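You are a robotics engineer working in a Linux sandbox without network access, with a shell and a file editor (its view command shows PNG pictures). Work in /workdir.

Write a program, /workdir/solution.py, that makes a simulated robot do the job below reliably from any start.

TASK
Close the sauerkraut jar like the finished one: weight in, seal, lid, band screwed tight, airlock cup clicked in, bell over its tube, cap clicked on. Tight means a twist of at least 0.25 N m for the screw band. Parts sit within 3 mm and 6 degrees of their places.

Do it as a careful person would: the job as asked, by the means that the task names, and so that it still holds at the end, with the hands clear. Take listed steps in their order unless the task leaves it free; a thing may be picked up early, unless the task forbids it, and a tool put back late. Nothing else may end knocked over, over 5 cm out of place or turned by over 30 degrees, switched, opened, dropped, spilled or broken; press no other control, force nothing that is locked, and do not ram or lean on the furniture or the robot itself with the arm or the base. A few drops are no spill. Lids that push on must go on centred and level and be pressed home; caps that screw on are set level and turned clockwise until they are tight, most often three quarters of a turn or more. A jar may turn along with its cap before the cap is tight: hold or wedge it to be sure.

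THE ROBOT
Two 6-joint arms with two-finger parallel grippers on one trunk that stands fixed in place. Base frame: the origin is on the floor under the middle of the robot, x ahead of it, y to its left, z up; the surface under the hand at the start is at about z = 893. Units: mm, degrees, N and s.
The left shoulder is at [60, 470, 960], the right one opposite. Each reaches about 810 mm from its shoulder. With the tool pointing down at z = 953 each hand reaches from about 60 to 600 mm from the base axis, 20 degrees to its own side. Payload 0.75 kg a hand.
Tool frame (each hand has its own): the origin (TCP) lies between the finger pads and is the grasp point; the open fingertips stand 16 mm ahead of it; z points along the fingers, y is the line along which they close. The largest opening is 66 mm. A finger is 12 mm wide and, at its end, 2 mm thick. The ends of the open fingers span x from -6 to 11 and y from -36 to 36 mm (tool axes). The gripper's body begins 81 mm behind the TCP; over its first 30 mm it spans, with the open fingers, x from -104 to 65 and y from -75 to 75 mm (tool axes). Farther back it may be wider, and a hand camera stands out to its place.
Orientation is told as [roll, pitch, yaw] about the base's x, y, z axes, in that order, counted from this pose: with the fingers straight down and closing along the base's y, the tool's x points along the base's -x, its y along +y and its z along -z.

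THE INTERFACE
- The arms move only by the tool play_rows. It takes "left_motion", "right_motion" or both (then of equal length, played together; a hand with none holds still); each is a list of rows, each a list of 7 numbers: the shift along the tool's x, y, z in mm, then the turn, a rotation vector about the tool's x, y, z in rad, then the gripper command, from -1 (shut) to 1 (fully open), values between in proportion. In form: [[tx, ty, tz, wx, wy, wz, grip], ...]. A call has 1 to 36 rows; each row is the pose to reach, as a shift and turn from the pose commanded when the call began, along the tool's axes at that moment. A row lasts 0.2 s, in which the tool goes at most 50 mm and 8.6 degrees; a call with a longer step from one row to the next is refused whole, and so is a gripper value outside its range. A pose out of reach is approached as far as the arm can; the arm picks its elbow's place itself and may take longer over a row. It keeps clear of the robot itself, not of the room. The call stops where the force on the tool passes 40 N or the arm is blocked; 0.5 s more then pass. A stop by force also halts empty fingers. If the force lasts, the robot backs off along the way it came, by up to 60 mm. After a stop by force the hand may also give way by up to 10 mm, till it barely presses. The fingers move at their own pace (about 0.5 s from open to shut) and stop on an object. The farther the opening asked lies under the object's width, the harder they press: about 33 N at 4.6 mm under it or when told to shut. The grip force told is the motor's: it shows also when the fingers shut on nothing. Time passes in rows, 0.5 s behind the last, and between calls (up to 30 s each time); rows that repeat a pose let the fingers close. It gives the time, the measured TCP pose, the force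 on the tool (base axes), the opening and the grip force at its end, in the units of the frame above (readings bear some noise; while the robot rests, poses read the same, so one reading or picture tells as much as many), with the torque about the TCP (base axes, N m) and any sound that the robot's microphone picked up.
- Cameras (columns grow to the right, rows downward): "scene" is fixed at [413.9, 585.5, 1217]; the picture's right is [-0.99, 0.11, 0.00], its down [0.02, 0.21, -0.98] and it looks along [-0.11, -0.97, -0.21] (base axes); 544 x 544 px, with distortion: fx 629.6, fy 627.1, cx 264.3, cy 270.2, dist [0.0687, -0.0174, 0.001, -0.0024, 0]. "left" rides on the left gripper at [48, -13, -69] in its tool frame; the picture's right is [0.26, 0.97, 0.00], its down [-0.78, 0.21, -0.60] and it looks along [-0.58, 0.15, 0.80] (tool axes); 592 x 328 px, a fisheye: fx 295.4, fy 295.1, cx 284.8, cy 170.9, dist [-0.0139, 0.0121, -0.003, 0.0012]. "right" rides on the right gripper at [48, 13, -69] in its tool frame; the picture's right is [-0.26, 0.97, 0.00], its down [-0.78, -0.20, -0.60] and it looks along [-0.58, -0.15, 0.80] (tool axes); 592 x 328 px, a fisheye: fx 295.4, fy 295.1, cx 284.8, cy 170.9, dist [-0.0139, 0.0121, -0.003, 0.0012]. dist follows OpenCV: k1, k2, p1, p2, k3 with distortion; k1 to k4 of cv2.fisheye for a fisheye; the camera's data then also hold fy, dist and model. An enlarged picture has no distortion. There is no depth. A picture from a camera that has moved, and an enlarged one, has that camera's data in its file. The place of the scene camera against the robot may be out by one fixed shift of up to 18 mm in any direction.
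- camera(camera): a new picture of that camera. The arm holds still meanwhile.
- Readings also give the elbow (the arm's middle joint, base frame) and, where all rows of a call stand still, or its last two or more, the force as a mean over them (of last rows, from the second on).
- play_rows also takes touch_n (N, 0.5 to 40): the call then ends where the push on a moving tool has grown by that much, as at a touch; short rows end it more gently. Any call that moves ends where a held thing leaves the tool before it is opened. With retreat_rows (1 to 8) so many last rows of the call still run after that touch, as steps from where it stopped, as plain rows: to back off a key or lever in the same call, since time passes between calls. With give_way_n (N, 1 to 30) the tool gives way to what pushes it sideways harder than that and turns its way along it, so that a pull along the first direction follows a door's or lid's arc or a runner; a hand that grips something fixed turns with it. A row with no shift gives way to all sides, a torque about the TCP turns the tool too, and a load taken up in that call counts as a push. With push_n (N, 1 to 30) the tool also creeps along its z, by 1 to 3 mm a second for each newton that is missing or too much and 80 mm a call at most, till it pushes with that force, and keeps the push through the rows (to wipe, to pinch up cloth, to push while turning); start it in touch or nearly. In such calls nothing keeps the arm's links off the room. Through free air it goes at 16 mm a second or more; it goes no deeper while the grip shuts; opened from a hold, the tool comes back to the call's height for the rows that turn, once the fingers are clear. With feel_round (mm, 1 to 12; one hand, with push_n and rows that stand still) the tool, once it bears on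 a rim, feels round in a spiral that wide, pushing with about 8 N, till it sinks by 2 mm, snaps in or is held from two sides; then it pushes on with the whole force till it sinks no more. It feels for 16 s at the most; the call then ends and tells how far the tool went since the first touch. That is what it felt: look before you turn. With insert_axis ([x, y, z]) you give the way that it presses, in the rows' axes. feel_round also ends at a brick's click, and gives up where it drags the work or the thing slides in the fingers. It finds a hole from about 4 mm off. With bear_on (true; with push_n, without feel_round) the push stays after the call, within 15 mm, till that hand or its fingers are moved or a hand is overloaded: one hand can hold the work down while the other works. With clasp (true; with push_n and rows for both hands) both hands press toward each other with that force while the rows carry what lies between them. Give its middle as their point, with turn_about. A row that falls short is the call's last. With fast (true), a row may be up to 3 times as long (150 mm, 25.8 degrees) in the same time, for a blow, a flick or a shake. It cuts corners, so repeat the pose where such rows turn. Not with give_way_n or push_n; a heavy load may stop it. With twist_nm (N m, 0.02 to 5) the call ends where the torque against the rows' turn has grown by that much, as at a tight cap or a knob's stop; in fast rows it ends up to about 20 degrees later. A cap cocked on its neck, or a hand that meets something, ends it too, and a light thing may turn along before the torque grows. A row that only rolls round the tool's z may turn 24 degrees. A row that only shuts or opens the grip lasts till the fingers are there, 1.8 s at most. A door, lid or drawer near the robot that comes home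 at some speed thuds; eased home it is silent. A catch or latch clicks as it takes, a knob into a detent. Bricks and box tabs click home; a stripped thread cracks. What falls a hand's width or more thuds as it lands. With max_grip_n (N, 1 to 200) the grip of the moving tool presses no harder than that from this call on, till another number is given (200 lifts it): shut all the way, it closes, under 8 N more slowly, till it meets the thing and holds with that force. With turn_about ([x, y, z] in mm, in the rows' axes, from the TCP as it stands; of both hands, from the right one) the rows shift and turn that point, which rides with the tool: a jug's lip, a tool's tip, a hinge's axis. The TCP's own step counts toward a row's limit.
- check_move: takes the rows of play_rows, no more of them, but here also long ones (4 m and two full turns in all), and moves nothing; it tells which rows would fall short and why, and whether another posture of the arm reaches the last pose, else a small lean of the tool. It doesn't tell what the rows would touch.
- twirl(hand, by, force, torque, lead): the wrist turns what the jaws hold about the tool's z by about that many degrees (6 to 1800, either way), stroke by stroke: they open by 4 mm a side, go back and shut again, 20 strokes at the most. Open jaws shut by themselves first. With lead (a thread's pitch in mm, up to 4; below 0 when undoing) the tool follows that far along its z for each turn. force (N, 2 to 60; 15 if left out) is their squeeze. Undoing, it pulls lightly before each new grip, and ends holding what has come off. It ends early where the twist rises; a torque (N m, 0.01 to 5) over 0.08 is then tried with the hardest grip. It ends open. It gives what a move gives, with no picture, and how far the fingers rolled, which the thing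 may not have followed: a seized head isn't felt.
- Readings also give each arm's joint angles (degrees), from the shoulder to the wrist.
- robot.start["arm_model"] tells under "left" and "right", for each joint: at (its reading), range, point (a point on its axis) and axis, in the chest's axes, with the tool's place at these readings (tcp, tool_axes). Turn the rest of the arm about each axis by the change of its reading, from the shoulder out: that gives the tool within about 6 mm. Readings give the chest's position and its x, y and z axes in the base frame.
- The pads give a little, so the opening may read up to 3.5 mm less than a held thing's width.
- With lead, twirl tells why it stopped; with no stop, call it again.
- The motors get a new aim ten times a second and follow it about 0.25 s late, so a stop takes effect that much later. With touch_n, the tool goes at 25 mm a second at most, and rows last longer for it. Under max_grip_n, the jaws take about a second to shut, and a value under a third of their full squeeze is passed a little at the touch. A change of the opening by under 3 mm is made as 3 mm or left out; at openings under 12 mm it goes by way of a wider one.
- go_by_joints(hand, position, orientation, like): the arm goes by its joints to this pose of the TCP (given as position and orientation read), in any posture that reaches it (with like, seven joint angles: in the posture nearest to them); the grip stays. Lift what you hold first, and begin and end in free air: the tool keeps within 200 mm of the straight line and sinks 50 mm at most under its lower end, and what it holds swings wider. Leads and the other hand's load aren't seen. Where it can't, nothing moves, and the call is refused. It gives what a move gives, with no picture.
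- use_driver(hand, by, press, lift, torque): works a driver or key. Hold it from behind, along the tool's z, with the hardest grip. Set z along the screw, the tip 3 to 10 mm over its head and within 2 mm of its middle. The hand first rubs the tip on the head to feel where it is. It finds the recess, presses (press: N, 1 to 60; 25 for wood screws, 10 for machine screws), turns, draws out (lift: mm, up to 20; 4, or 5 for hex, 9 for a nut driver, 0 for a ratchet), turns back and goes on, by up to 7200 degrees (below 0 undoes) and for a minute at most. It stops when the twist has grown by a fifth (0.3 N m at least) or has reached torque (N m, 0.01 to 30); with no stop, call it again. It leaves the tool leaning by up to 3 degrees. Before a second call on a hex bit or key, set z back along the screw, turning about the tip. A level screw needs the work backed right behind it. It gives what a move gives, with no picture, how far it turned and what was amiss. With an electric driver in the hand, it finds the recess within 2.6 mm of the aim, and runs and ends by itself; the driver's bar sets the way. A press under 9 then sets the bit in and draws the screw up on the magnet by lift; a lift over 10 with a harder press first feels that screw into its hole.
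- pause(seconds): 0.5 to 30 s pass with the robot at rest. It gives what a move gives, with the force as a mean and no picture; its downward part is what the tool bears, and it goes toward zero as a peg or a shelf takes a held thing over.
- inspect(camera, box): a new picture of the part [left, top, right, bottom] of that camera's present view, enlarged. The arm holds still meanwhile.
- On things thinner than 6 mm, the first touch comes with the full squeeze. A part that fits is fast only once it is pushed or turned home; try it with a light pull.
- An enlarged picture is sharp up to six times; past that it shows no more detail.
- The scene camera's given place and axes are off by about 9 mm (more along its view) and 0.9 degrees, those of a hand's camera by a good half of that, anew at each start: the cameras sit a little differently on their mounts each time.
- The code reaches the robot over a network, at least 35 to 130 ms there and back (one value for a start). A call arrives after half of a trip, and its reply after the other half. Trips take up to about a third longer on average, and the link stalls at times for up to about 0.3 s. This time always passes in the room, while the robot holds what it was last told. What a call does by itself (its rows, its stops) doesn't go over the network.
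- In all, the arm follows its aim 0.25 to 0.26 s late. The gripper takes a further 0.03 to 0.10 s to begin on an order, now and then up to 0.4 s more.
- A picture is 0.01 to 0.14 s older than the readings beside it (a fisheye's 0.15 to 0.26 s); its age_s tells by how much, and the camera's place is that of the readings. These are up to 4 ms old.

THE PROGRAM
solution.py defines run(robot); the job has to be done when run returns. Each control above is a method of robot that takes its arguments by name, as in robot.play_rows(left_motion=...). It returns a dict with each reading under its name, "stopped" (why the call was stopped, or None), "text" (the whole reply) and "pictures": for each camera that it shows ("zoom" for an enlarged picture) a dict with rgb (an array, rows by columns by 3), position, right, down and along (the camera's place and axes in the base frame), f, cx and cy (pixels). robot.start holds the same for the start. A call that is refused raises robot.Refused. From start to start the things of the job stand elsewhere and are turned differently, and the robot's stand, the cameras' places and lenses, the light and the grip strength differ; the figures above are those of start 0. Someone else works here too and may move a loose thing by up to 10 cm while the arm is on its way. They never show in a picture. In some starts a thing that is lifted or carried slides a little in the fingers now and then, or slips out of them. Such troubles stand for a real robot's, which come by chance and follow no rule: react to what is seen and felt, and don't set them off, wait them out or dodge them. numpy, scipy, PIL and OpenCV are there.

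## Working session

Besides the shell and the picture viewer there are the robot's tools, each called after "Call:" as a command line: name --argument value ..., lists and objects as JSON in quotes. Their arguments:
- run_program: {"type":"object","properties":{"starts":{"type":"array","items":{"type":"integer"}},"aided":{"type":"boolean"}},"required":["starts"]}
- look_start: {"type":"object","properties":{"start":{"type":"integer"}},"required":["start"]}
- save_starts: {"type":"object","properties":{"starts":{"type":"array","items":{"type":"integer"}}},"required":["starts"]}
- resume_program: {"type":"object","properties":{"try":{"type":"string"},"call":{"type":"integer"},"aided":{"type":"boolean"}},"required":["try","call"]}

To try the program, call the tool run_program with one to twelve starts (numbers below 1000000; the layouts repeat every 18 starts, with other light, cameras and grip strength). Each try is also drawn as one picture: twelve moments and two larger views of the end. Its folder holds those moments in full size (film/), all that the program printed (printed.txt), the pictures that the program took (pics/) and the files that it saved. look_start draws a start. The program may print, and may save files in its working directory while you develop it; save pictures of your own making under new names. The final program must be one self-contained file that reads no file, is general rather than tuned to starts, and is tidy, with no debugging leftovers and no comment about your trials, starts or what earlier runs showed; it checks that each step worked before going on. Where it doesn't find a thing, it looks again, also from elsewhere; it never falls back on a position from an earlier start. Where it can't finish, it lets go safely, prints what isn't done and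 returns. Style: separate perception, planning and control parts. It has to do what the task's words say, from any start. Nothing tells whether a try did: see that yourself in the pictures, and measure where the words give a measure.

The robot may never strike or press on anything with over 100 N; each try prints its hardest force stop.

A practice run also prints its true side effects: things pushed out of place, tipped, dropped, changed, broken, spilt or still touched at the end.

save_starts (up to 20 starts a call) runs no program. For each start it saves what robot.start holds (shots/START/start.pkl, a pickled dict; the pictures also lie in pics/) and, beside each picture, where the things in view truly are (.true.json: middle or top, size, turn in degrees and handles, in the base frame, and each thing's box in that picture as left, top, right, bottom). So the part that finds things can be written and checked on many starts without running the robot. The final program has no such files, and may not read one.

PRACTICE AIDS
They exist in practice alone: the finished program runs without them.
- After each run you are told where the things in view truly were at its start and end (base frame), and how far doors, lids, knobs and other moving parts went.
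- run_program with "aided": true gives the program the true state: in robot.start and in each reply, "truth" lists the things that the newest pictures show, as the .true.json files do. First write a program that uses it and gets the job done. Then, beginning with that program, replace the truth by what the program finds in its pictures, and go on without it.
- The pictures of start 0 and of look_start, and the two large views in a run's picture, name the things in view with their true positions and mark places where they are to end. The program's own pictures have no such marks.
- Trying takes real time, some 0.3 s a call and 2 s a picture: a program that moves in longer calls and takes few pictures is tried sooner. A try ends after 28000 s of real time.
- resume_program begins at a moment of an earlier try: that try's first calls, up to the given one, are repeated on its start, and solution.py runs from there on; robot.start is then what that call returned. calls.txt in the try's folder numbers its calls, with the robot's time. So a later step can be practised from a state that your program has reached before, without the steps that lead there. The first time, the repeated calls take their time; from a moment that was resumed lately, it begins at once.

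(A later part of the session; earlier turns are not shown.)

```bash
cd /workdir; cat src/d_planning*
```

```text
# ================================================================ planning

class Space:
    """What an arm must keep clear of: the table, the scene's bodies, and a map of whatever else stands about."""
    CELL = 5.0
    CELLS = np.mgrid[152.5:850:CELL, -597.5:550:CELL].transpose(1, 2, 0)
    HEIGHTS = np.arange(2.5, 215, CELL)

    def __init__(self, scene):
        self.scene, self.bodies = scene, scene.bodies
        self.set_map(np.ones((*self.CELLS.shape[:2], len(self.HEIGHTS)), bool))

    def set_map(self, filled):
        """Take a map of the filled cells over the table. The table is sure to be there between the things on it."""
        free = np.pad(~filled, ((0, 0), (0, 0), (0, 16)), constant_values=True)
        free[0, 0, 0] = False
        self.field = (self.CELL * (ndimage.distance_transform_edt(free) - 0.5)).astype(np.float32)
        if self.bodies:
            sides = ConvexHull(np.concatenate([body.hull()[:, :2] for body in self.bodies.values()])).equations
            self.bare = np.minimum(self.CELL * ndimage.distance_transform_edt(~filled.any(2)),
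                                   25 - (self.CELLS @ sides[:, :2].T + sides[:, 2]).max(-1))

    @contextlib.contextmanager
    def supposing(self, **bodies):
        """For a while, have these bodies in the space."""
        actual, self.bodies = self.bodies, {**self.bodies, **bodies}
        try:
            yield
        finally:
            self.bodies = actual

    def distance(self, points, skip=()):
        """How near these points come to anything but the table and the skipped bodies."""
        cells = (points - np.r_[self.CELLS[0, 0], self.scene.table + self.HEIGHTS[0]]) / self.CELL
        least = min(60.0, ndimage.map_coordinates(self.field, cells.T, order=1, mode="nearest").min())
        for name, body in self.bodies.items():
            if name not in skip:
                offset = points - body.middle()
                along = offset @ body.axis
                out = np.sqrt(np.maximum(np.sum(offset ** 2, 1) - along ** 2, 0)) - body.radius
                along = np.abs(along) - (body.height - body.low) / 2
                least = min(least, (np.hypot(np.maximum(out, 0), np.maximum(along, 0))
                                    + np.minimum(np.maximum(out, along), 0)).min())
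        return float(least)

    def spots(self, radius, skip=()):
        """Places on the table with this much bare table all round, and how much each has."""
        cells, room = self.CELLS[::2, ::2].reshape(-1, 2), self.bare[::2, ::2].ravel()
        for name, body in self.bodies.items():
            if name not in skip:
                room = np.minimum(room, np.linalg.norm(cells - body.middle()[:2], axis=1) - footprint(body))
        return np.c_[cells, np.full(len(cells), self.scene.table)][room >= radius], room[room >= radius]

    def clearance(self, kinematics, angles, opening, target=(), load=None):
        """Room (mm) round an arm and its load. The fingers may touch the target bodies."""
        joints, _, tool = kinematics.chain(angles)
        hand, table = tool.apply(HAND_POINTS), self.scene.table
        forearm = joints[2] + np.linspace(0, 1, 10)[:, None] * (joints[4] - joints[2])
        front = tool.apply(np.concatenate(both_fingers(FINGER_POINTS, opening) + ([load.hull()] if load else [])))
        room = min(self.distance(hand), self.distance(front, target), self.distance(forearm) - 32,
                   hand[:, 2].min() - table + 3)
        if target:
            return min(room, 8 * (front[:2 * len(FINGER_POINTS), 2].min() - table))
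        return min(room, front[:, 2].min() - table)


def footprint(body):
    """The radius of the table that a body takes up."""
    return np.hypot(body.radius, body.lies() * body.height / 2)


# ---------------------------------------------------------------- routes

def within_reach(kinematics, pose):
    """Joint angles for a pose, drawn in toward the shoulder as far as that takes."""
    wrist = pose.apply(kinematics.wrist) - kinematics.shoulder
    reach, limit = np.hypot(*wrist[:2]), np.sqrt(max((kinematics.span - 12) ** 2 - wrist[2] ** 2, 150 ** 2))
    if reach > limit:
        pose = pose.shifted((limit / reach - 1) * wrist * (1, 1, 0))
    low, high = kinematics.range.T
    return np.clip(kinematics.solve(pose)[0], np.maximum(low + 4, (-180, -180, -180, -180, 12, -180)), high - 4)


def joint_line(kinematics, start, goal, shift=30.0):
    """Evenly spaced joint angles from start to goal, the first left out."""
    coarse = [kinematics.pose(start + share * (goal - start)) for share in np.linspace(0, 1, 5)]
    gaps = np.array([a.gap(b) for a, b in zip(coarse, coarse[1:])]).max(0) * 4
    count = int(max(1, np.ceil(gaps[0] / shift), np.ceil(gaps[1] / 7), np.ceil(np.abs(goal - start).max() / 9)))
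    return [start + k / count * (goal - start) for k in range(1, count + 1)]


def plan_route(space, kinematics, start, goal, opening, load=None):
    """Joint angles that lead from start to goal over the things in between; None if no way is found."""
    def room(angles):
        return space.clearance(kinematics, angles, opening, load=load)

    def raised(angles, height):
        pose = kinematics.pose(angles)
        return within_reach(kinematics, pose.shifted(max(height - pose.p[2], 30) * UP))

    ends = [(kinematics.pose(angles), room(angles) - 2.5) for angles in (start, goal)]

    def clear(corners, margin):
        """Whether a way has the margin; near its ends it may have as little room as they have."""
        for a, b in zip(corners, corners[1:]):
            for angles in joint_line(kinematics, a, b, 14.0):
                pose = kinematics.pose(angles)
                if room(angles) < min([margin] + [there + 0.005 * margin * np.dot(end.gap(pose), (1, 2)) for end, there in ends]):
                    return False
        return True

    def way_up(angles, margin):
        """From an end to where the tool can rise: the end alone, or with a step back from under something."""
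        pose = kinematics.pose(angles)
        if clear([angles, raised(angles, pose.p[2] + 90)], margin):
            return [angles]
        return [angles, within_reach(kinematics, pose @ Pose((0, 0, -75)))]

    lower = min(end.p[2] for end, _ in ends)
    for margin in (22, 12, 5) if room(goal) > 0 else ():
        out, home = way_up(start, margin), way_up(goal, margin)[::-1]
        ways = [[start, goal]] + [out + [raised(out[-1], lower + lift), raised(home[0], lower + lift)] + home
                                  for lift in (40, 80, 120, 160, 200, 250)]
        for corners in ways:
            if clear(corners, margin):
                return [angles for a, b in zip(corners, corners[1:]) for angles in joint_line(kinematics, a, b)]
    return None


def posture_cost(space, kinematics, poses, openings, target, load=None):
    """Low where the poses are well within reach and have room; infinite where they don't."""
    ease = min(kinematics.ease(pose) for pose in poses)
    if ease < 0:
        return np.inf
    room = np.inf
    for pose, opening in zip(poses, np.broadcast_to(openings, len(poses))):
        room = min(room, space.clearance(kinematics, kinematics.solve(pose)[0], opening, target, load))
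        if room < 2.5:
            return np.inf
    return 0.4 * max(25 - ease, 0) + 0.12 * max(20 - room, 0) ** 2


def cheapest(entries):
    """Those of these (cost, ...) entries that can be done, the cheapest first."""
    return sorted((entry for entry in entries if np.isfinite(entry[0])), key=lambda entry: entry[0])


# ---------------------------------------------------------------- places to look from

OVERHEAD = 1155.0


def survey_poses(arm):
    """Poses high over the table from which a hand's camera sees it from several sides."""
    for x, y, lean, roll in ((450, 110, 32, 150), (590, 90, 50, 160), (560, 260, 40, 160), (540, 400, 36, 160),
                             (330, 340, 4, 0), (260, 200, 0, 0), (330, 60, 20, 0)):
        place = np.array([x, y * arm.side, OVERHEAD])
        yield Pose(place, tool_axes(heading_of(place - arm.kinematics.shoulder), lean, roll * arm.side))


def plan_overlooks(space, arms, place):
    """(arm, pose) for a few clear views of a place from high above, each from another side."""
    found, chosen = [], []
    for arm, swing, lean, roll in itertools.product(arms, (-35, 0, 35), range(0, 61, 12), (-150, -90, 0, 90, 150)):
        axes = tool_axes(heading_of(place - arm.kinematics.shoulder) + swing, lean, roll)
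        along, eye = axes @ arm.camera.mount.R[:, 2], axes @ arm.camera.mount.p
        if angle_between(along, -UP) < 55:
            pose = Pose(place - eye - along * (place[2] - eye[2] - OVERHEAD) / along[2], axes)
            sight_line = place + np.linspace(0.2, 1, 16)[:, None] * (pose.p + eye - place)
            cost = posture_cost(space, arm.kinematics, [pose], FULL_OPENING, ()) + 0.3 * angle_between(along, -UP)
            found.append((cost + max(25 - space.distance(sight_line), 0) + 0.01 * arm.pose.gap(pose)[0], arm, pose))
    for _, arm, pose in cheapest(found):
        if all(np.linalg.norm(pose.p - other.p) > 110 for _, other in chosen):
            chosen.append((arm, pose))
    return chosen


# ---------------------------------------------------------------- grasps

class Hold:
    """How a part is taken: its width there, the squeeze (N), the places along its axis and the tool's leans.

    A hold aside from the axis takes a ring by its wall."""

    def __init__(self, width, squeeze, places, leans, aside=0.0, play=14.0):
        self.width, self.squeeze, self.places, self.leans, self.aside = width, squeeze, places, leans, aside
        self.opening = min(FULL_OPENING, width + play)


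# For standing parts the place is the height of the fingertips; for lying ones the lean is toward the foot.
STANDING_HOLDS = {
    "weight": Hold(14.5, 25, [14], range(0, 37, 6)),
    "seal": Hold(8.6, 12, [3], range(0, 43, 6), aside=22.7),
    "lid": Hold(21.8, 20, [11], range(0, 49, 6)),
    "band": Hold(62.2, 25, [5], range(0, 49, 6)),
    "cup": Hold(34.0, 12, [48], range(0, 49, 6)),
    "bell": Hold(20.9, 12, [21], range(0, 49, 6)),
    "cap": Hold(39.8, 14, [3], range(0, 49, 6)),
}
LYING_HOLDS = {"cup": Hold(34.0, 12, [45, 35, 55], range(0, 49, 12))}
# Holds that serve only to shift a part on the table.
SHIFTING_HOLDS = {
    "weight": [Hold(14.5, 25, [14], range(42, 61, 6))],
    "lid": [Hold(21.8, 20, [11], range(54, 61, 6))],
    "seal": [Hold(8.6, 12, [5], range(45, 55, 3), aside=22.7)],
    "band": [Hold(62.2, 25, [9, 13], range(48, 64, 2))],
    "cap": [Hold(39.8, 14, [7], range(48, 58, 3))],
    "cup": [Hold(34.0, 12, [40, 28, 55], range(-48, 0, 12)), Hold(10.0, 20, [7.5], range(-48, 0, 12), play=9)],
    "bell": [Hold(20.9, 12, [16], range(54, 67, 6))],
}
TIP_CORNERS = np.array([(8.2, 0, 16), (-1.8, 0, 16)])
STAND_OFF = np.array([8.0, 0.0, -46.0])
CLOSE_OFF, CLOSE_OPENING = 0.45, 44.0


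def resting_frame(body):
    """A frame at the foot of a thing at rest; it turns with a thing that lies and tilts with one that stands askew."""
    return Pose(body.base, spin(UP, heading_of(body.axis)) if body.lies() else shortest_turn(UP, body.axis))


def at_rest(body, table):
    """A body as it settles on the table under where it is."""
    axis, height = (unit(body.axis * (1, 1, 0)), body.radius) if body.lies() else (UP, body.height / 2)
    return Body(body.shapes, np.r_[body.middle()[:2], table + height] - body.height / 2 * axis, axis)


def lowest_tip(axes):
    """The corner of the shut fingertips that is lowest with these tool axes."""
    return TIP_CORNERS[np.argmin(TIP_CORNERS @ axes[2])]


def upright_grasp(body, height, axes, aside=0.0):
    """The tool's pose for taking a standing part with these axes and the fingertips at this height."""
    pose = Pose(-axes @ (PAD + (0, aside, 0)), axes)
    return resting_frame(body) @ pose.shifted((height - pose.apply(lowest_tip(axes))[2]) * UP)


def grasp_groups(body, hold, outward):
    """Lists of (cost, pose) for taking a part; within a list it sits alike in the fingers."""
    for (rank, place), lean, side in itertools.product(enumerate(hold.places), hold.leans, (0, 180)):
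        if body.lies():
            axes = tool_axes(heading_of(-body.axis), lean, side)
            pose = Pose(body.point(place) - axes @ (PAD - (0, 0, 1)), axes)
            if body.distance(pose.apply(FINGER_POINTS + (0, hold.width / 2 + 1, 0))).min() > 0.8:
                yield [(2 * rank + 0.1 * abs(abs(lean) - 24) + 0.2 * abs(roll),
                        pose.turned(spin(body.axis, roll), body.base)) for roll in range(-40, 41, 8)]
        else:
            for aside in {hold.aside, -hold.aside}:
                yield [(2 * rank + 0.25 * lean + 0.04 * abs(swing) + side / 18,
                        upright_grasp(body, place, tool_axes(outward + swing, lean, side), aside))
                       for swing in (-7, 7, *range(-120, 121, 15))]


def stand_off(pose, share=1.0):
    """The pose from which the tool comes to a grasp, with the part in view."""
    return pose @ Pose(share * STAND_OFF)


def load_pose(load, axes, foot):
    """The tool's pose, with axes near these, that has a load upright with its foot at a point."""
    axes = shortest_turn(axes @ load.axis, UP) @ axes
    return Pose(foot - axes @ load.base, axes)


def plan_settings(space, kinematics, load, axes, opening):
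    """(cost, axes) for the headings in which a load, held with these tool axes, can be set on the jar."""
    jar, found = space.bodies["jar"], []
    axes = load_pose(load, axes, jar.base).R
    outward = heading_of(jar.base - kinematics.shoulder) - heading_of(axes[:, 2] - 0.01 * axes[:, 0])
    for swing in range(-75, 76, 15):
        pose = load_pose(load, spin(UP, outward + swing) @ axes, jar.point(jar.height - 12))
        cost = posture_cost(space, kinematics, [pose, pose.shifted(40 * UP)], opening, ("jar",), load)
        found.append((cost + 0.05 * abs(swing), pose.R))
    return cheapest(found)


def plan_lookout(space, arm, axes):
    """A pose near the one for setting the load on, from which the camera has a good view of the jar's top."""
    jar, found = space.bodies["jar"], []
    points = jar.upper_part().hull()
    points = points[points[:, 2] > jar.base[2] + jar.height - 30]
    above, sideways = load_pose(arm.load, axes, jar.point(jar.height + 24)), unit(axes[:, 1] * (1, 1, 0))
    for pitch, back, aside in itertools.product((0, 15, 30), (0, 30, 60), (0, -36, 36)):
        pose = above.turned(spin(sideways, pitch), above.apply(arm.load.base))
        pose = pose.shifted(back * np.cross(UP, sideways) + aside * sideways)
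        hiders = [Blocks(pose, both_fingers(FINGER_BLOCK, arm.width)), arm.load.carried(pose)]
        cost = 40 * max(0.8 - arm.camera.share_in_sight(pose, points, hiders), 0) + 0.12 * pitch + 0.05 * (back + abs(aside))
        found.append((cost + posture_cost(space, arm.kinematics, [pose], arm.width, (), arm.load), pose))
    return next((pose for _, pose in cheapest(found)), above)


def release_height(jar, load, axes, opening, rest):
    """The lowest height of a load's foot at which the opened fingers are still clear of the jar."""
    fingers, height = np.concatenate(both_fingers(FINGER_POINTS, opening)), jar.height + 2
    while height > rest + 1 and jar.distance(load_pose(load, axes, jar.point(height - 0.5)).apply(fingers)).min() > 1.5:
        height -= 0.5
    return height


# Ways onto the jar, as steps: the shift toward the part's low edge, its height over the jar's top, and its tilt.
STRAIGHT_IN = ((0, 3, 0),)
# The cap has next to no play. Its low edge is hooked over the cup's rim, which centres it as it swings level.
HOOKED_IN = ((6, 3, 14), (6, 1, 14), (-2.5, 0, 12), (-2.5, -3, 6), (-1, -6, 1))
AIM_SHIFTS = (0, -1.5, 1.5, -3, 3)


def plan_entry(space, arm, axes, jar, height, misses):
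    """Poses that lead the load from just over the jar down to a height; None if the arm can't take them.

    After misses (how far off it went), the aim is shifted along the line of sight, where pictures tell least."""
    found, hooked, hinge = [], arm.held == "cap", unit(axes[:, 1] * (1, 1, 0))
    ahead = np.cross(hinge, UP)
    centre = jar.base + (AIM_SHIFTS[len(misses) % len(AIM_SHIFTS)] * np.sign(misses[0] @ ahead) * ahead if misses else 0)
    for side in (1, -1)[:1 + hooked]:
        poses = []
        for shift, over, tilt in (*(HOOKED_IN if hooked else STRAIGHT_IN), (0, height - jar.height, 0)):
            foot = centre + (jar.height + over) * UP + side * shift * ahead
            poses.append(load_pose(arm.load, axes, foot).turned(spin(hinge, side * tilt), foot))
        found.append((posture_cost(space, arm.kinematics, [poses[0], poses[-1]], arm.width, ("jar",), arm.load), poses))
    found = cheapest(found)
    return found[len(misses) % len(found)][1] if found else None


class Grasp:
    """A way to take a part, kept in the part's resting frame."""

    def __init__(self, arm, hold, body, pose):
        self.arm, self.hold, self.body, self.relative = arm, hold, body, resting_frame(body).inverse() @ pose

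    def pose(self, body):
        return resting_frame(body) @ self.relative


def grasp_cost(space, kinematics, pose, hold, name):
    poses, target = [pose, stand_off(pose), stand_off(pose, CLOSE_OFF), pose.shifted(20 * UP)], (name,)
    openings = [hold.opening, FULL_OPENING, max(hold.opening, CLOSE_OPENING), hold.width]
    if pose.p[2] > space.scene.table + 80:
        fingers, target = pose.apply(np.concatenate(both_fingers(FINGER_POINTS, hold.opening))), (name, "jar")
        if space.bodies["jar"].distance(fingers).min() < 0.5:
            return np.inf
    return posture_cost(space, kinematics, poses, openings, target)


def onward_cost(space, arm, load, axes, opening):
    """The cost of setting a load on the jar. The tilt of a clear one can't be told if the camera sees it end-on."""
    slant = angle_between(load.axis, load.middle() - arm.camera.mount.p)
    end_on = max(45 - min(slant, 180 - slant), 0) * load.shapes[0].clear
    return next((cost + 0.8 * end_on for cost, _ in plan_settings(space, arm.kinematics, load, axes, opening)), np.inf)


def plan_grasps(space, arms, name, for_jar):
    """(cost, grasp) for the ways to take a part, either to set it on the jar or just to shift it."""
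    body, found = space.bodies[name], []
    holds = [(LYING_HOLDS if body.lies() else STANDING_HOLDS)[name]] + ([] if for_jar else SHIFTING_HOLDS.get(name, []))
    for arm, hold in itertools.product(arms, holds):
        kinematics = arm.kinematics
        for group in grasp_groups(body, hold, heading_of(body.base - kinematics.shoulder)):
            for cost, pose in cheapest((cost + grasp_cost(space, kinematics, pose, hold, name), pose) for cost, pose in group)[:1]:
                if for_jar:
                    cost += onward_cost(space, arm, body.carried(pose.inverse()), pose.R, hold.opening)
                found.append((cost, Grasp(arm, hold, body, pose)))
    return cheapest(found)


def spread_out(spots, costs, count, apart):
    """The indices of the cheapest spots that lie some way apart."""
    taken = []
    for k in np.argsort(costs):
        if len(taken) < count and all(np.linalg.norm(spots[k] - spots[other]) > apart for other in taken):
            taken.append(k)
    return taken


def plan_landings(space, name, grasp):
    """(cost, body, pose) for handy places on the table where a part taken with this grasp can be put down."""
    body, kinematics, found = at_rest(grasp.body, space.scene.table), grasp.arm.kinematics, []
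    spots, room = space.spots(footprint(body) + 16, (name,))
    costs = (0.3 * np.maximum(75 - room, 0) + 0.01 * np.linalg.norm(spots - body.base, axis=1)
             + 0.08 * np.abs(np.linalg.norm((spots - kinematics.shoulder)[:, :2], axis=1) - 450))
    for k in spread_out(spots, costs, 10, 35):
        outward = heading_of(spots[k] - kinematics.shoulder) - heading_of(body.base - kinematics.shoulder)
        options = []
        for swing in range(-180, 180, 30):
            move = Pose().turned(spin(UP, outward + swing), body.middle()).shifted((spots[k] - body.middle()) * (1, 1, 0))
            there, pose = body.carried(move), move @ grasp.pose(body)
            cost = costs[k] + grasp_cost(space, kinematics, pose, grasp.hold, name) + 0.01 * abs(swing)
            if body.lies():
                cost += 0.08 * angle_between(there.axis, (kinematics.shoulder - spots[k]) * (1, 1, 0))
            options.append((cost, there, pose))
        found += cheapest(options)[:1 + body.lies()]
    return cheapest(found)


def plan_rest(space, arm, pose):
    """The tool's pose near this one that has the load just over the table, as level as the arm can hold it there."""
    held, table = arm.load.carried(pose), space.scene.table
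    righting = turn_of(shortest_turn(held.axis, at_rest(held, table).axis))
    for share in (1, 0.7, 0.4, 0):
        rest = pose.turned(turn(share * righting), held.middle())
        rest = rest.shifted((table + 0.5 - arm.load.carried(rest).hull(24)[:, 2].min()) * UP)
        if np.isfinite(posture_cost(space, arm.kinematics, [rest], arm.width, (arm.held,))):
            break
    return rest


def plan_stagings(space, arms, name):
    """(cost, grasp, pose) for shifting a part to a place from which it can be taken to the jar."""
    found = []
    for taking, grasp in plan_grasps(space, arms, name, False)[:4]:
        for landing, there, pose in plan_landings(space, name, grasp)[:4]:
            with space.supposing(**{name: there}):
                onward = plan_grasps(space, arms, name, True)
            if onward:
                found.append((taking + 0.3 * landing + onward[0][0], grasp, pose))
                if onward[0][0] < 14:
                    return cheapest(found)
    return cheapest(found)


# ---------------------------------------------------------------- screwing and pressing

NECK_HEIGHT = 98.0
NECK_HOLD = Hold(54.0, 200, [NECK_HEIGHT], ())
TURNING_HEIGHT = 20.0
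ROLL_LIMIT = 160.0
CARRY_HEIGHTS = (14.0, 55.0)
# The space that the turning hand sweeps over the jar: radius, from height, to height.
SWEEP = ((46, 150, 199), (82, 199, 228), (121, 228, 400))


def turning_pose(kinematics, jar, foot):
    """The tool upright over the jar, rolled back for a stroke, to hold the band with its foot at this height."""
    return Pose(jar.point(foot + TURNING_HEIGHT), tool_axes(heading_of(jar.base - kinematics.shoulder), 0, -ROLL_LIMIT))


def holding_pose(jar, axes):
    return Pose(jar.point(NECK_HEIGHT) - axes @ PAD, axes)


def cylinder(base, radius, low, high, axis=UP):
    return Body([Shape([(0, low), (radius, low), (radius, high), (0, high)], "glass")], base, axis)


def carry_poses(start, goal, height):
    return [start.shifted(height * UP), goal.shifted(height * UP)]


def plan_holding(space, holder, jar, there):
    """(cost, axes, axes there, carrying height) for taking the jar by its neck and holding it at a place."""
    kinematics, found = holder.kinematics, []
    sweep = {"sweep %d" % k: cylinder(there.base, *size) for k, size in enumerate(SWEEP)}
    for (lean, roll), swing in itertools.product(((90, 0), (84, 0), (72, 180)), range(-45, 46, 15)):
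        start, goal = (holding_pose(body, tool_axes(heading_of(body.base - kinematics.shoulder) + swing, lean, roll))
                       for body in (jar, there))
        cost = 0.05 * abs(swing) + roll / 18 + posture_cost(space, kinematics, [start, stand_off(start)], FULL_OPENING, ("jar",))
        with space.supposing(jar=there, **sweep):
            cost += posture_cost(space, kinematics, [goal, stand_off(goal)], FULL_OPENING, ("jar",))
        if np.isfinite(cost) and there is jar:
            found.append((cost, start.R, goal.R, 0.0))
        elif np.isfinite(cost):
            for height in CARRY_HEIGHTS:
                first, last = carry_poses(start, goal, height)
                way = [first.toward(last, share) for share in np.linspace(0, 1, 9)]
                with space.supposing(jar=cylinder(-UP, 1, 0, 1)):
                    carrying = posture_cost(space, kinematics, way, NECK_HOLD.width, ("jar",), jar.carried(start.inverse()))
                found.append((cost + carrying + 0.2 * height, start.R, goal.R, height))
    return cheapest(found)


def plan_screwing(space, arms):
    """(cost, turner, holder, place, plan of the hold) for screwing the band on, with the jar where it is or near by.

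    The turning hand has to stand upright over the jar, which it can do only near its own shoulder."""
    jar, found = space.bodies["jar"], []
    spots, room = space.spots(jar.radius + 10, ("jar",))
    spots, room = np.r_[[jar.base], spots], np.r_[100, room]
    for turner, holder in (arms, arms[::-1]):
        hovers = (turning_pose(turner.kinematics, Body(jar.shapes, spot), RESTS["band"] + 35) for spot in spots)
        ease, moved = np.array([turner.kinematics.ease(pose) for pose in hovers]), np.linalg.norm(spots - jar.base, axis=1)
        costs = 8 * (moved > 0) + 0.08 * moved + 0.3 * np.maximum(65 - room, 0) + np.where(ease < 2, np.inf, np.maximum(9 - ease, 0))
        for k in spread_out(spots, costs, 6, 22):
            if np.isfinite(costs[k]):
                there = Body(jar.shapes, spots[k]) if k else jar
                found += [(costs[k] + cost, turner, holder, there, hold) for cost, *hold in plan_holding(space, holder, jar, there)[:1]]
    return cheapest(found)


# Where the fingertips press on a part: the height over its foot, and how far apart they are.
PRESSES = {"seal": (9.5, 44.0), "lid": (8.0, 40.0), "cup": (52.5, 0.0), "cap": (12.0, 0.0)}


def pressing_pose(axes, point):
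    return Pose(point - axes @ lowest_tip(axes), axes)


def plan_pressing(space, arms):
    """(cost, arm, axes) for pressing down on the middle of the jar's top with the shut fingertips."""
    jar, found = space.bodies["jar"], []
    for arm, lean in itertools.product(arms, range(12, 37, 3)):
        axes = tool_axes(heading_of(jar.base - arm.kinematics.shoulder), lean)
        poses = [pressing_pose(axes, jar.point(jar.height + gap)) for gap in (-15, 22)]
        found.append((lean + posture_cost(space, arm.kinematics, poses, FULL_OPENING, ("jar",)), arm, axes))
    return cheapest(found)
```

```bash
cd /workdir; cat src/b_models*; sed -n 1,330p src/c_perception.py
```

```text
# ================================================================ what the things look like

SHAPES = {
    "weight": [Shape([(0, 0), (17.7, 0), (20.5, 3), (20.5, 10), (6, 10), (7.5, 24), (6, 26), (0, 26)], "mint")],
    "seal": [Shape([(18.35, 0), (19.5, 0), (21.5, 3), (21.5, 7), (27, 7), (27, 9.5), (18.35, 9.5)], "red")],
    "lid": [Shape([(5.25, 0), (15, 0), (17.5, 3), (17.5, 5), (27, 5), (27, 8), (10.9, 8), (10.9, 22), (6.7, 22),
                   (5.25, 20.5)], ["white"] * 6 + ["black"] * 4)],
    "band": [Shape([(29.2, 0), (31.1, 0), (31.1, 19), (21, 19), (21, 17), (29.2, 17)], "gold")],
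    "cup": [Shape([(0, 0), (3.3, 0), (5, 4), (5, 15.1), (14.8, 15.1), (17, 19), (17, 65), (14.8, 65), (14.8, 19), (5, 19),
                   (5, 52.5), (0, 52.5)], "ice", clear=True)],
    "bell": [Shape([(0, 0), (10.45, 0), (10.45, 28), (9, 31), (0, 31)], "yellow")],
    "cap": [Shape([(0, 0), (19.9, 0), (19.9, 9.8), (18.8, 12), (0, 12)], "blue")],
    "stand": [Shape([(6, 0), (24, 0), (24, 21), (6, 21)], "wood")],
    "jar": [Shape([(0, 0), (31, 0), (34.7, 4), (34.7, 70.5), (27.2, 91), (0, 91)], "kraut"),
            Shape([(22.25, 91), (27, 91), (27, 125), (22.25, 125)], "glass", clear=True)],
}

# The height of each part's foot over the table in the closed jar.
SEATS = {"weight": 91.0, "seal": 118.0, "lid": 122.5, "band": 113.5, "cup": 129.3, "bell": 153.0, "cap": 185.0}
# The same for parts that are set on but not yet screwed or pressed home.
RESTS = {**SEATS, "seal": 123.0, "band": 119.0, "cup": 130.3, "cap": 186.0}
# Parts that fit so closely that they may have to be pushed down.
SNUG = ("seal", "lid")
# How far aside (mm) and askew (degrees) a part that is set on may appear and still be in its place.
SEAT_PLAY = {"weight": (6, 10), "seal": (4.5, 12), "lid": (4.5, 12), "band": (4.5, 7), "cup": (4.5, 7), "bell": (8, 14),
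             "cap": (4.5, 7)}
# Through the cup's wall the bell has no colour.
SUNK_BELL = [Shape(SHAPES["bell"][0].corners, "glass")]
SHAPES["finished jar"] = [Shape(SHAPES["jar"][0].corners, "purple"), SHAPES["jar"][1]] + [
    SHAPES[name][0].raised(SEATS[name]) for name in ("lid", "band", "cup", "cap")]

# hue range (degrees), saturation range, value range
COLOURS = {
    "red": ((-14, 16), (0.45, 1), (0.08, 1)),
    "mint": ((115, 175), (0.14, 0.6), (0.12, 1)),
    "blue": ((205, 232), (0.45, 1), (0.12, 1)),
    "yellow": ((36, 58), (0.55, 1), (0.25, 1)),
    "gold": ((28, 54), (0.5, 1), (0.08, 1)),
    "wood": ((18, 40), (0.33, 0.7), (0.2, 1)),
    "kraut": ((48, 75), (0.25, 0.8), (0.15, 1)),
    "purple": ((305, 345), (0.4, 1), (0.05, 1)),
    "ice": ((170, 230), (0.07, 0.4), (0.25, 1)),
    "black": (None, (0, 0.5), (0, 0.27)),
    "white": (None, (0, 0.2), (0.4, 1)),
    "glass": (None, (0, 1), (0, 1)),
    "table": (None, (0, 0.2), (0.42, 1)),
    "coloured": (None, (0.36, 1), (0.2, 1)),
}

# The patch of colour that gives each thing away: colour, height of its middle, radius.
PATCHES = {"weight": ("mint", 12, 21), "seal": ("red", 7, 28), "cap": ("blue", 9, 21), "band": ("gold", 13, 33),
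           "bell": ("yellow", 17, 13), "lid": ("black", 16, 12), "stand": ("wood", 14, 26), "jar": ("kraut", 55, 38),
           "cup": ("ice", 17, 22), "finished jar": ("purple", 45, 36)}

# One finger in the tool's frame, y counted outward from its pad.
FINGER_OUTLINE = np.array([(13.7, 14.2, -12), (7.9, 1.05, 17.4), (8.0, 0, 16), (-1.65, -0.1, 15.8), (-12.7, 3, -15)])
FINGER_BLOCK = np.array([(8.2, 0, 16), (-1.8, 0, 16), (8.2, 2, 16), (-1.8, 2, 16), (25, 6, -52), (-31, 6, -52),
                         (30, 27, -45), (-35, 27, -45), (30, 27, -80), (-35, 27, -80), (30, 7, -80), (-35, 7, -80)])
FINGERTIPS = np.array([3.2, 0.0, 16.0])
PAD = np.array([3.0, 0.0, 12.0])
FULL_OPENING = 66.0


def both_fingers(points, opening):
    """Finger points on either side of the tool."""
    return [(points + (0, opening / 2, 0)) * (1, side, 1) for side in (1, -1)]


def box_points(x, y, z, spacing=16):
    """Points on the faces of a box."""
    sides = [np.linspace(low, high, int(np.ceil((high - low) / spacing)) + 1) for low, high in (x, y, z)]
    grid = np.stack(np.meshgrid(*sides), -1).reshape(-1, 3)
    return grid[np.any((grid == grid.min(0)) | (grid == grid.max(0)), axis=1)]


# The gripper behind its fingers: rail, camera, bracket and motor.
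HAND_POINTS = np.concatenate([
    box_points((-27, 29), (-75, 75), (-111, -81)), box_points((36, 66), (-27, 27), (-95, -66)),
    box_points((-104, -30), (-24, 24), (-125, -95)), box_points((-118, -60), (-24, 24), (-145, -108), 24),
    box_points((-35, 35), (-35, 35), (-230, -111), 24)])
FINGER_POINTS = np.concatenate([
    box_points((-1.8 - 0.38 * d, 8.2 + 0.24 * d), (0.1 * d, 1.5 + 0.44 * min(d, 58)), (16 - d, 16 - d), 12)
    for d in (0, 6, 13, 21, 30, 40, 52, 65, 80)])

# The waffle iron, from the middle of its handle with x to the front: body, dial and handle.
HANDLE_HEIGHT = 88.0
HANDLE_LINE = np.array([(0, y) for y in range(-38, 39, 2)] + [(x, y) for x in range(-34, -7, 2) for y in (-46, 46)]
                       + [(-2.5, -43.5), (-2.5, 43.5)])
WAFFLE_IRON = [box_points(*sides, 500) for sides in (
    ((-230, -40), (-108, 108), (0, 108)), ((-40, -24), (-72, -44), (22, 50)), ((-7, 7), (-52, 52), (81, 95)),
    ((-40, 0), (-52, -40), (81, 95)), ((-40, 0), (40, 52), (81, 95)))]


# ================================================================ perception

class View:
    """An enlarged (pinhole) picture, with the pose of its camera."""

    def __init__(self, picture, pose, white=1.0):
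        self.rgb = np.asarray(picture["rgb"], np.uint8)
        self.f, self.centre = picture["f"], np.array([picture["cx"], picture["cy"]])
        self.pose, self.white = pose, white
        self.size = np.array(self.rgb.shape[1::-1])
        self.smooth = cv2.GaussianBlur(self.rgb.astype(np.float32), (0, 0), 0.9)
        self.maps = {}

    def project(self, points):
        q = self.pose.local(points)
        return self.centre + self.f * q[..., :2] / np.maximum(q[..., 2:], 1e-3)

    def rays(self, pixels):
        q = (np.asarray(pixels, float) - self.centre) / self.f
        return unit(np.concatenate([q, np.ones(q.shape[:-1] + (1,))], -1)) @ self.pose.R.T

    def inside(self, pixels, margin=0):
        return np.all((pixels >= margin) & (pixels <= self.size - 1 - margin), axis=-1)

    def sample(self, image, pixels):
        pixels = np.asarray(pixels, np.float32)
        return cv2.remap(image, pixels[..., 0], pixels[..., 1], cv2.INTER_LINEAR, borderMode=cv2.BORDER_REPLICATE)

    def cast(self):
        """The picture's colour cast, from its bright, nearly grey pixels; None if it has too few."""
        pixels = self.smooth[::4, ::4].reshape(-1, 3)
        top = pixels.max(1)
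        grey = pixels[(top > 110) & (top < 248) & (pixels.min(1) > 0.75 * top)]
        return np.median(grey / grey.mean(1, keepdims=True), axis=0) if len(grey) > 1500 else None

    def likeness(self, colour):
        """Per pixel, from 0 to 1, how well it fits a part's colour."""
        if "hsv" not in self.maps:
            balanced = np.minimum(self.smooth / (255 * self.white), 0.98 / np.max(self.white))
            self.maps["hsv"] = cv2.cvtColor(balanced.astype(np.float32), cv2.COLOR_RGB2HSV)
        if colour not in self.maps:
            hue, saturation, value = COLOURS[colour]
            h, s, v = cv2.split(self.maps["hsv"])
            fit = within(s, *saturation, 0.35 * saturation[0] or 0.08) * within(np.minimum(v, 1), *value, 0.08)
            if hue:
                off_hue = np.abs((h - np.mean(hue) + 180) % 360 - 180) - np.ptp(hue) / 2
                glaring = (self.smooth.max(-1) > 246) * within(s, 0.25, 1, 0.1) * within(off_hue, -180, 10, 6)
                fit = np.maximum(fit * within(off_hue, -180, 0, 6), 0.7 * glaring)
            self.maps[colour] = fit.astype(np.float32)
        return self.maps[colour]

    def washed_out(self, pixels, normals):
        """Whether the picture is burnt white on both sides of these edge points."""
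        sides = self.sample(self.smooth, pixels[:, None] + np.array([-3, 3])[:, None] * normals[:, None])
        return sides.min((1, 2)) > 236


class WideView(View):
    """A whole fisheye picture."""

    def __init__(self, picture, pose, white=1.0):
        super().__init__(picture, pose, white)
        self.dist = picture["dist"]

    def project(self, points):
        return fisheye_pixels(self.pose.local(points), self.f, self.centre, self.dist)

    def rays(self, pixels):
        q = (np.asarray(pixels, float) - self.centre) / self.f
        angle = bent = np.linalg.norm(q, axis=-1, keepdims=True)
        for _ in range(3):
            angle = bent / fisheye_gain(angle, self.dist)
        return np.concatenate([unit(q) * np.sin(angle), np.cos(angle)], -1) @ self.pose.R.T

    def shown(self):
        """The pixels that are clear of the fingers."""
        return ~self.covered([self.fingers], 2)

    def read(self, image, points):
        """An image's values where these points (rows by columns by 3) fall in it; zero outside it."""
        pixels = self.project(points).astype(np.float32)
        return cv2.remap(image.astype(np.float32), pixels[..., 0], pixels[..., 1], cv2.INTER_LINEAR)

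    def covered(self, things, grow):
        """The pixels that these things cover, or nearly."""
        grid = np.mgrid[:self.size[0]:3, :self.size[1]:3].T + 1
        rays, depth = self.rays(grid.reshape(-1, 2)), np.full(grid.size // 2, np.inf)
        for thing in things:
            depth = np.minimum(depth, thing.depth(self.pose.p[None], rays, clear=True))
        mask = cv2.dilate(np.isfinite(depth).reshape(grid.shape[:2]).astype(np.uint8), np.ones((2 * grow + 1,) * 2))
        return np.kron(mask, np.ones((3, 3), np.uint8))[:self.size[1], :self.size[0]] > 0


def fisheye_gain(angle, dist):
    square = np.minimum(angle, 1.2) ** 2
    return 1 + square * (dist[0] + square * (dist[1] + square * (dist[2] + square * dist[3])))


def fisheye_pixels(points, f, centre, dist):
    off_axis = np.hypot(points[..., 0], points[..., 1]) + 1e-9
    angle = np.arctan2(off_axis, points[..., 2])
    return centre + points[..., :2] * (f * angle * fisheye_gain(angle, dist) / off_axis)[..., None]


def within(x, low, high, soft):
    return np.clip(np.minimum(x - low, high - x) / soft + 1, 0, 1)


class Blocks:
    """Convex blocks, each given by its corners."""

    def __init__(self, pose, blocks):
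        self.planes = [ConvexHull(pose.apply(corners)).equations - (0, 0, 0, 0.7) for corners in blocks]

    def contains(self, points):
        return np.any([np.all(points @ planes[:, :3].T + planes[:, 3] < 0, axis=-1) for planes in self.planes], axis=0)

    def depth(self, origins, directions, clear=False):
        depth = np.full(len(directions), np.inf)
        for planes in self.planes:
            slope = directions @ planes[:, :3].T
            t = -(origins @ planes[:, :3].T + planes[:, 3]) / np.where(np.abs(slope) < 1e-9, 1e-9, slope)
            enter, leave = np.where(slope < 0, t, 0).max(1), np.where(slope >= 0, t, np.inf).min(1)
            depth = np.where(enter < leave, np.minimum(depth, enter), depth)
        return depth


def nearest(things, eye, directions, clear=False):
    """How far rays go before one of these things stops them."""
    return np.min([np.full(len(directions), np.inf)] + [thing.depth(eye[None], directions, clear) for thing in things], axis=0)


class Outline:
    """The edge points of a body that a view should show."""

    def __init__(self, view, body, others, spacing=7):
        frame, eye = body.frame(), view.pose.p
        step = max(0.7, spacing * np.linalg.norm(body.point(body.height) - eye) / view.f)
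        rows = []
        for shape in body.shapes:
            points, tangents, outward, faces, contour = shape.edges(frame.local(eye), step)
            rows.append((frame.apply(points), tangents @ frame.R.T, outward @ frame.R.T,
                         np.array(shape.colours, "U8")[faces], contour))
        points, tangents, outward, colours, contour = (np.concatenate(part) for part in zip(*rows))
        pixels = view.project(points)
        along = unit(view.project(points + 0.01 * tangents) - pixels)
        normals = np.c_[-along[:, 1], along[:, 0]]
        normals *= np.where(np.sum(normals * (view.project(points + 0.01 * outward) - pixels), 1) < 0, -1, 1)[:, None]
        lifted = points + 0.25 * outward - eye
        keep = view.inside(pixels, 4) & (view.pose.local(points)[:, 2] > 10)
        keep &= nearest([body, *others], eye, unit(lifted)) > np.linalg.norm(lifted, axis=1) - 0.3
        border = contour & np.isinf(body.depth(eye[None], view.rays(pixels + 3 * normals), clear=True))
        self.points, self.pixels, self.normals, self.colours, self.border = (
            part[keep] for part in (points, pixels, normals, colours, border))


def edge_peaks(view, pixels, normals, reach, faint=0.035):
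    """Edges that cross the lines through these pixels: offsets (px), trust from 0 to 1, and the lines' pixels."""
    steps = np.arange(-reach - 2, reach + 3)
    lines = pixels[:, None] + steps[None, :, None] * normals[:, None]
    along = np.c_[-normals[:, 1], normals[:, 0]][:, None]
    strips = [np.log(view.sample(view.smooth, lines + k * along) + 20) for k in (-3, -1.5, 0, 1.5, 3)]
    mean = np.mean(strips, axis=0)
    contrast = np.linalg.norm(mean[:, 2:] - mean[:, :-2], axis=2)
    sideways = np.linalg.norm(strips[4] - strips[0], axis=2)[:, 1:-1] / 3
    strength = np.maximum(contrast - sideways, 0) * view.inside(lines[:, 1:-1], 1)
    before, here, after = strength[:, :-2], strength[:, 1:-1], strength[:, 2:]
    offsets = steps[2:-2] + np.clip(0.5 * (before - after) / np.minimum(before - 2 * here + after, -1e-6), -1, 1)
    return offsets, ((here >= before) & (here > after)) * here ** 2 / (here ** 2 + faint ** 2), lines[:, 2:-2]


def likeliest(offsets, trust):
    """Of the edges on each line, the best one near the line's middle."""
    reach = offsets.shape[1] // 2
    best = np.argmax(trust * np.exp(-0.5 * (np.arange(-reach, reach + 1) / (0.6 * reach)) ** 2), axis=1)
    rows = np.arange(len(best))
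    return offsets[rows, best], trust[rows, best]


def find_edges(view, outline, reach):
    """For each outline point, the offset to the likeliest edge of the right colour, and the trust in it."""
    faint = np.where(outline.colours == "ice", 0.018, 0.035)[:, None]
    offsets, trust, lines = edge_peaks(view, outline.pixels, outline.normals, reach, faint)
    for colour in set(outline.colours) - {"glass"}:
        rows, floor = outline.colours == colour, 0.6 if colour == "ice" else 0.1
        inner, outer = (view.sample(view.likeness(colour), lines[rows] + k * outline.normals[rows][:, None])
                        for k in (-3, 3))
        trust[rows] *= np.where(outline.border[rows][:, None], (floor + (1 - floor) * inner) * (1 - 0.6 * outer),
                                0.6 * (floor + (1 - floor) * np.maximum(inner, outer)))
    return likeliest(offsets, trust)


def offset_rates(view, points, normals):
    """How fast each point's picture moves along its normal (px) as the point moves (mm)."""
    q = view.pose.local(points)
    rates = np.c_[normals, -np.sum(normals * q[:, :2], 1) / q[:, 2]] * view.f / q[:, 2:]
    return rates @ view.pose.R.T


def robust_step(rates, offsets, trust, reach, prior, back):
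    """The change of parameters that best explains edge offsets, and its covariance."""
    change, noise = np.zeros(rates.shape[1]), 0.7 + 0.6 * reach
    for scale in (reach, 0.6 * reach, 0.4 * reach, 0.3 * reach):
        weight = trust / (1 + ((offsets - rates @ change) / scale) ** 2) ** 2 / noise ** 2
        matrix = rates.T @ (rates * weight[:, None]) + prior
        change = np.linalg.solve(matrix, rates.T @ (weight * offsets) + prior @ back)
    return change, np.linalg.inv(matrix)


class Fit(Body):
    """A body as found in a view, with the share of its outline that the picture bears out."""
    support, score, seen, cov = 0.0, 0.0, 0, 1e4 * np.eye(5)

    def good(self, support=0.45):
        """Support counts the silhouette alone, score all edges."""
        return self.seen >= 20 and (self.support > support or self.score > max(support, 0.5))


class Doubt:
    """How far a guess may be off: shifts (mm) along some axes and turns (degrees) about them."""

    def __init__(self, shift, tilt, axes=np.eye(3)):
        self.shift = axes @ np.diag(np.broadcast_to(shift, 3) ** -2.0) @ axes.T
        self.tilt = axes @ np.diag(np.radians(np.broadcast_to(tilt, 3)) ** -2.0) @ axes.T

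    def weights(self, sideways):
        return block_diag(self.shift, sideways.T @ self.tilt @ sideways)


def refine(view, guess, doubt, others=(), start=None, reaches=(16, 12, 8, 6, 4, 3, 3)):
    """Fit a body's pose to the edges in a view. The guess serves as a prior."""
    fit = Fit(guess.shapes, (start or guess).base, (start or guess).axis)
    for reach in reaches:
        outline = Outline(view, fit, others)
        if len(outline.points) < 12:
            return Fit(fit.shapes, fit.base, fit.axis)
        offsets, trust = find_edges(view, outline, reach)
        pivot, sideways = fit.pivot(), np.array(across(fit.axis)).T
        rates = offset_rates(view, outline.points, outline.normals)
        rates = np.c_[rates, np.cross(outline.points - pivot, rates) @ sideways]
        back = np.r_[guess.pivot() - pivot, np.cross(fit.axis, guess.axis) @ sideways]
        change, cov = robust_step(rates, offsets, trust, reach, doubt.weights(sideways), back)
        moved = fit.placed(pivot + change[:3], turn(sideways @ change[3:]) @ fit.axis)
        fit = Fit(moved.shapes, moved.base, moved.axis)
        good = np.minimum(trust / 0.35, 1) * (np.abs(offsets - rates @ change) < 1.5)
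        telling = np.where(view.washed_out(outline.pixels, outline.normals), 0.25, 1.0)
        fit.seen, fit.score, fit.cov = int(outline.border.sum()), np.average(good, weights=telling), cov
        fit.support = np.average(good, weights=telling * outline.border) if fit.seen >= 12 else fit.score
    return fit


def best_fit(view, guess, doubt, others=(), start=None, thorough=False):
    """Fit a body; if the fit is weak, or where asked, also from some places nearby."""
    scale = view.f / np.linalg.norm(guess.middle() - view.pose.p)
    reach = int(np.clip(3.5 * scale, 12, 26))
    best = refine(view, guess, doubt, others, start, (reach, 3 * reach // 4, reach // 2, 6, 4, 3, 3))
    if thorough or best.support < 0.6:
        along = unit(guess.middle() - view.pose.p)
        for way in (best.axis, unit(np.cross(best.axis, along) + 1e-6), 1.5 * along):
            for side in (-2, 2):
                fit = refine(view, guess, doubt, others, Body(best.shapes, best.base + side * way, best.axis), (8, 6, 4, 3, 3))
                best = max(best, fit, key=lambda entry: entry.score)
    return best


def acquire(view, guess, others=(), within_mm=25.0, scales=(0.88, 0.94, 1, 1.06, 1.13)):
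    """Slide the body's silhouette over the picture to where its colours are; returns the match and the body there."""
    cell, eye = 6, view.pose.p
    count = view.size[0] // cell
    distance = np.linalg.norm(guess.middle() - eye)
    reach = int(np.ceil(within_mm * view.f / distance / cell))
    pad = min(reach, count // 3)

    def grid(margin):
        return view.rays((np.mgrid[-margin:count + margin, -margin:count + margin].T.reshape(-1, 2) + 0.5) * cell - 0.5)

    shown, rays = (nearest(others, eye, grid(0)) > distance).reshape(count, count), grid(pad)
    shifts = np.mgrid[-reach:reach + 1, -reach:reach + 1].T
    best = (-np.inf, guess)
    for scale in scales:
        body = Body(guess.shapes, guess.base + (scale - 1) * (guess.middle() - eye), guess.axis)
        colours, score = body.colours_seen(eye, rays), 0
        for colour in set(colours) - {"", "white", "glass"}:
            mask = (colours == colour).reshape(count + 2 * pad, -1).astype(np.float32)
            rim = cv2.dilate(mask, np.ones((7, 7))) - mask
            fit = cv2.resize(view.likeness(colour)[:count * cell, :count * cell], (count, count),
                             interpolation=cv2.INTER_AREA)
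            for evidence, template in ((2 * fit - 1, mask), (-fit, rim)):
                padded = np.pad(evidence * shown, reach + pad).astype(np.float32)
                score = score + cv2.matchTemplate(padded, template, cv2.TM_CCORR)
        score = score - 0.05 * np.abs(score).max() * (np.sum(shifts ** 2, -1) / reach ** 2 + ((scale - 1) / 0.15) ** 2)
        at = np.unravel_index(np.argmax(score), score.shape)
        if score[at] > best[0]:
            moved = eye + view.rays(view.project(body.middle()) + cell * shifts[at]) * distance * scale
            best = (score[at], Body(guess.shapes, body.base + moved - body.middle(), guess.axis))
    return best


def find_among(view, guesses, doubt, others, within_mm):
    """Fit a body that lies roughly like one of these guesses."""
    found = sorted(((*acquire(view, guess, others, within_mm, (0.95, 1, 1.05)), guess) for guess in guesses),
                   key=lambda entry: -entry[0])
    return max((best_fit(view, guess, doubt, others, start) for _, start, guess in found[:3]), key=lambda fit: fit.score)


def find_load(view, trust):
    """Fit the thing in the fingers, which may have slid along the pads and turned about the line between them.

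    Its distance from the camera is hard to tell. Unless it has plainly slid, only a share (trust) of that change is taken."""
    guess, others, axes, pad = view.load.carried(view.tool), [view.fingers], view.tool.R, view.tool.apply(PAD)
    clear = guess.shapes[0].clear
    fit = best_fit(view, guess, Doubt((3, 0.7, 3), (2, 6, 2), axes), others, thorough=clear)
    if not fit.good(0.7) or apart(fit, guess):
        doubt = Doubt((8, 0.7, 8), (2, 15, 2), axes)
        turned = [guess.carried(Pose().turned(spin(axes[:, 1], by), pad)) for by in (0, -8, 8, -16, 16)]
        fits = [refine(view, guess, doubt, others, Body(start.shapes, start.base + slid * UP, start.axis))
                for start in turned for slid in (0, -4.5, 4.5)] if clear else [find_among(view, turned, doubt, others, 12)]
        fit = max([fit] + fits, key=lambda entry: entry.score)
    show(view, fit, others, "held")
    height = (pad - guess.base) @ guess.axis
    shift, ray = fit.point(height) - guess.point(height), unit(guess.point(height) - view.pose.p)
    if np.linalg.norm(np.cross(shift, ray)) < 1.5:
        fit.base -= (1 - trust) * (shift @ ray) * ray
    return fit


def apart(a, b):
```

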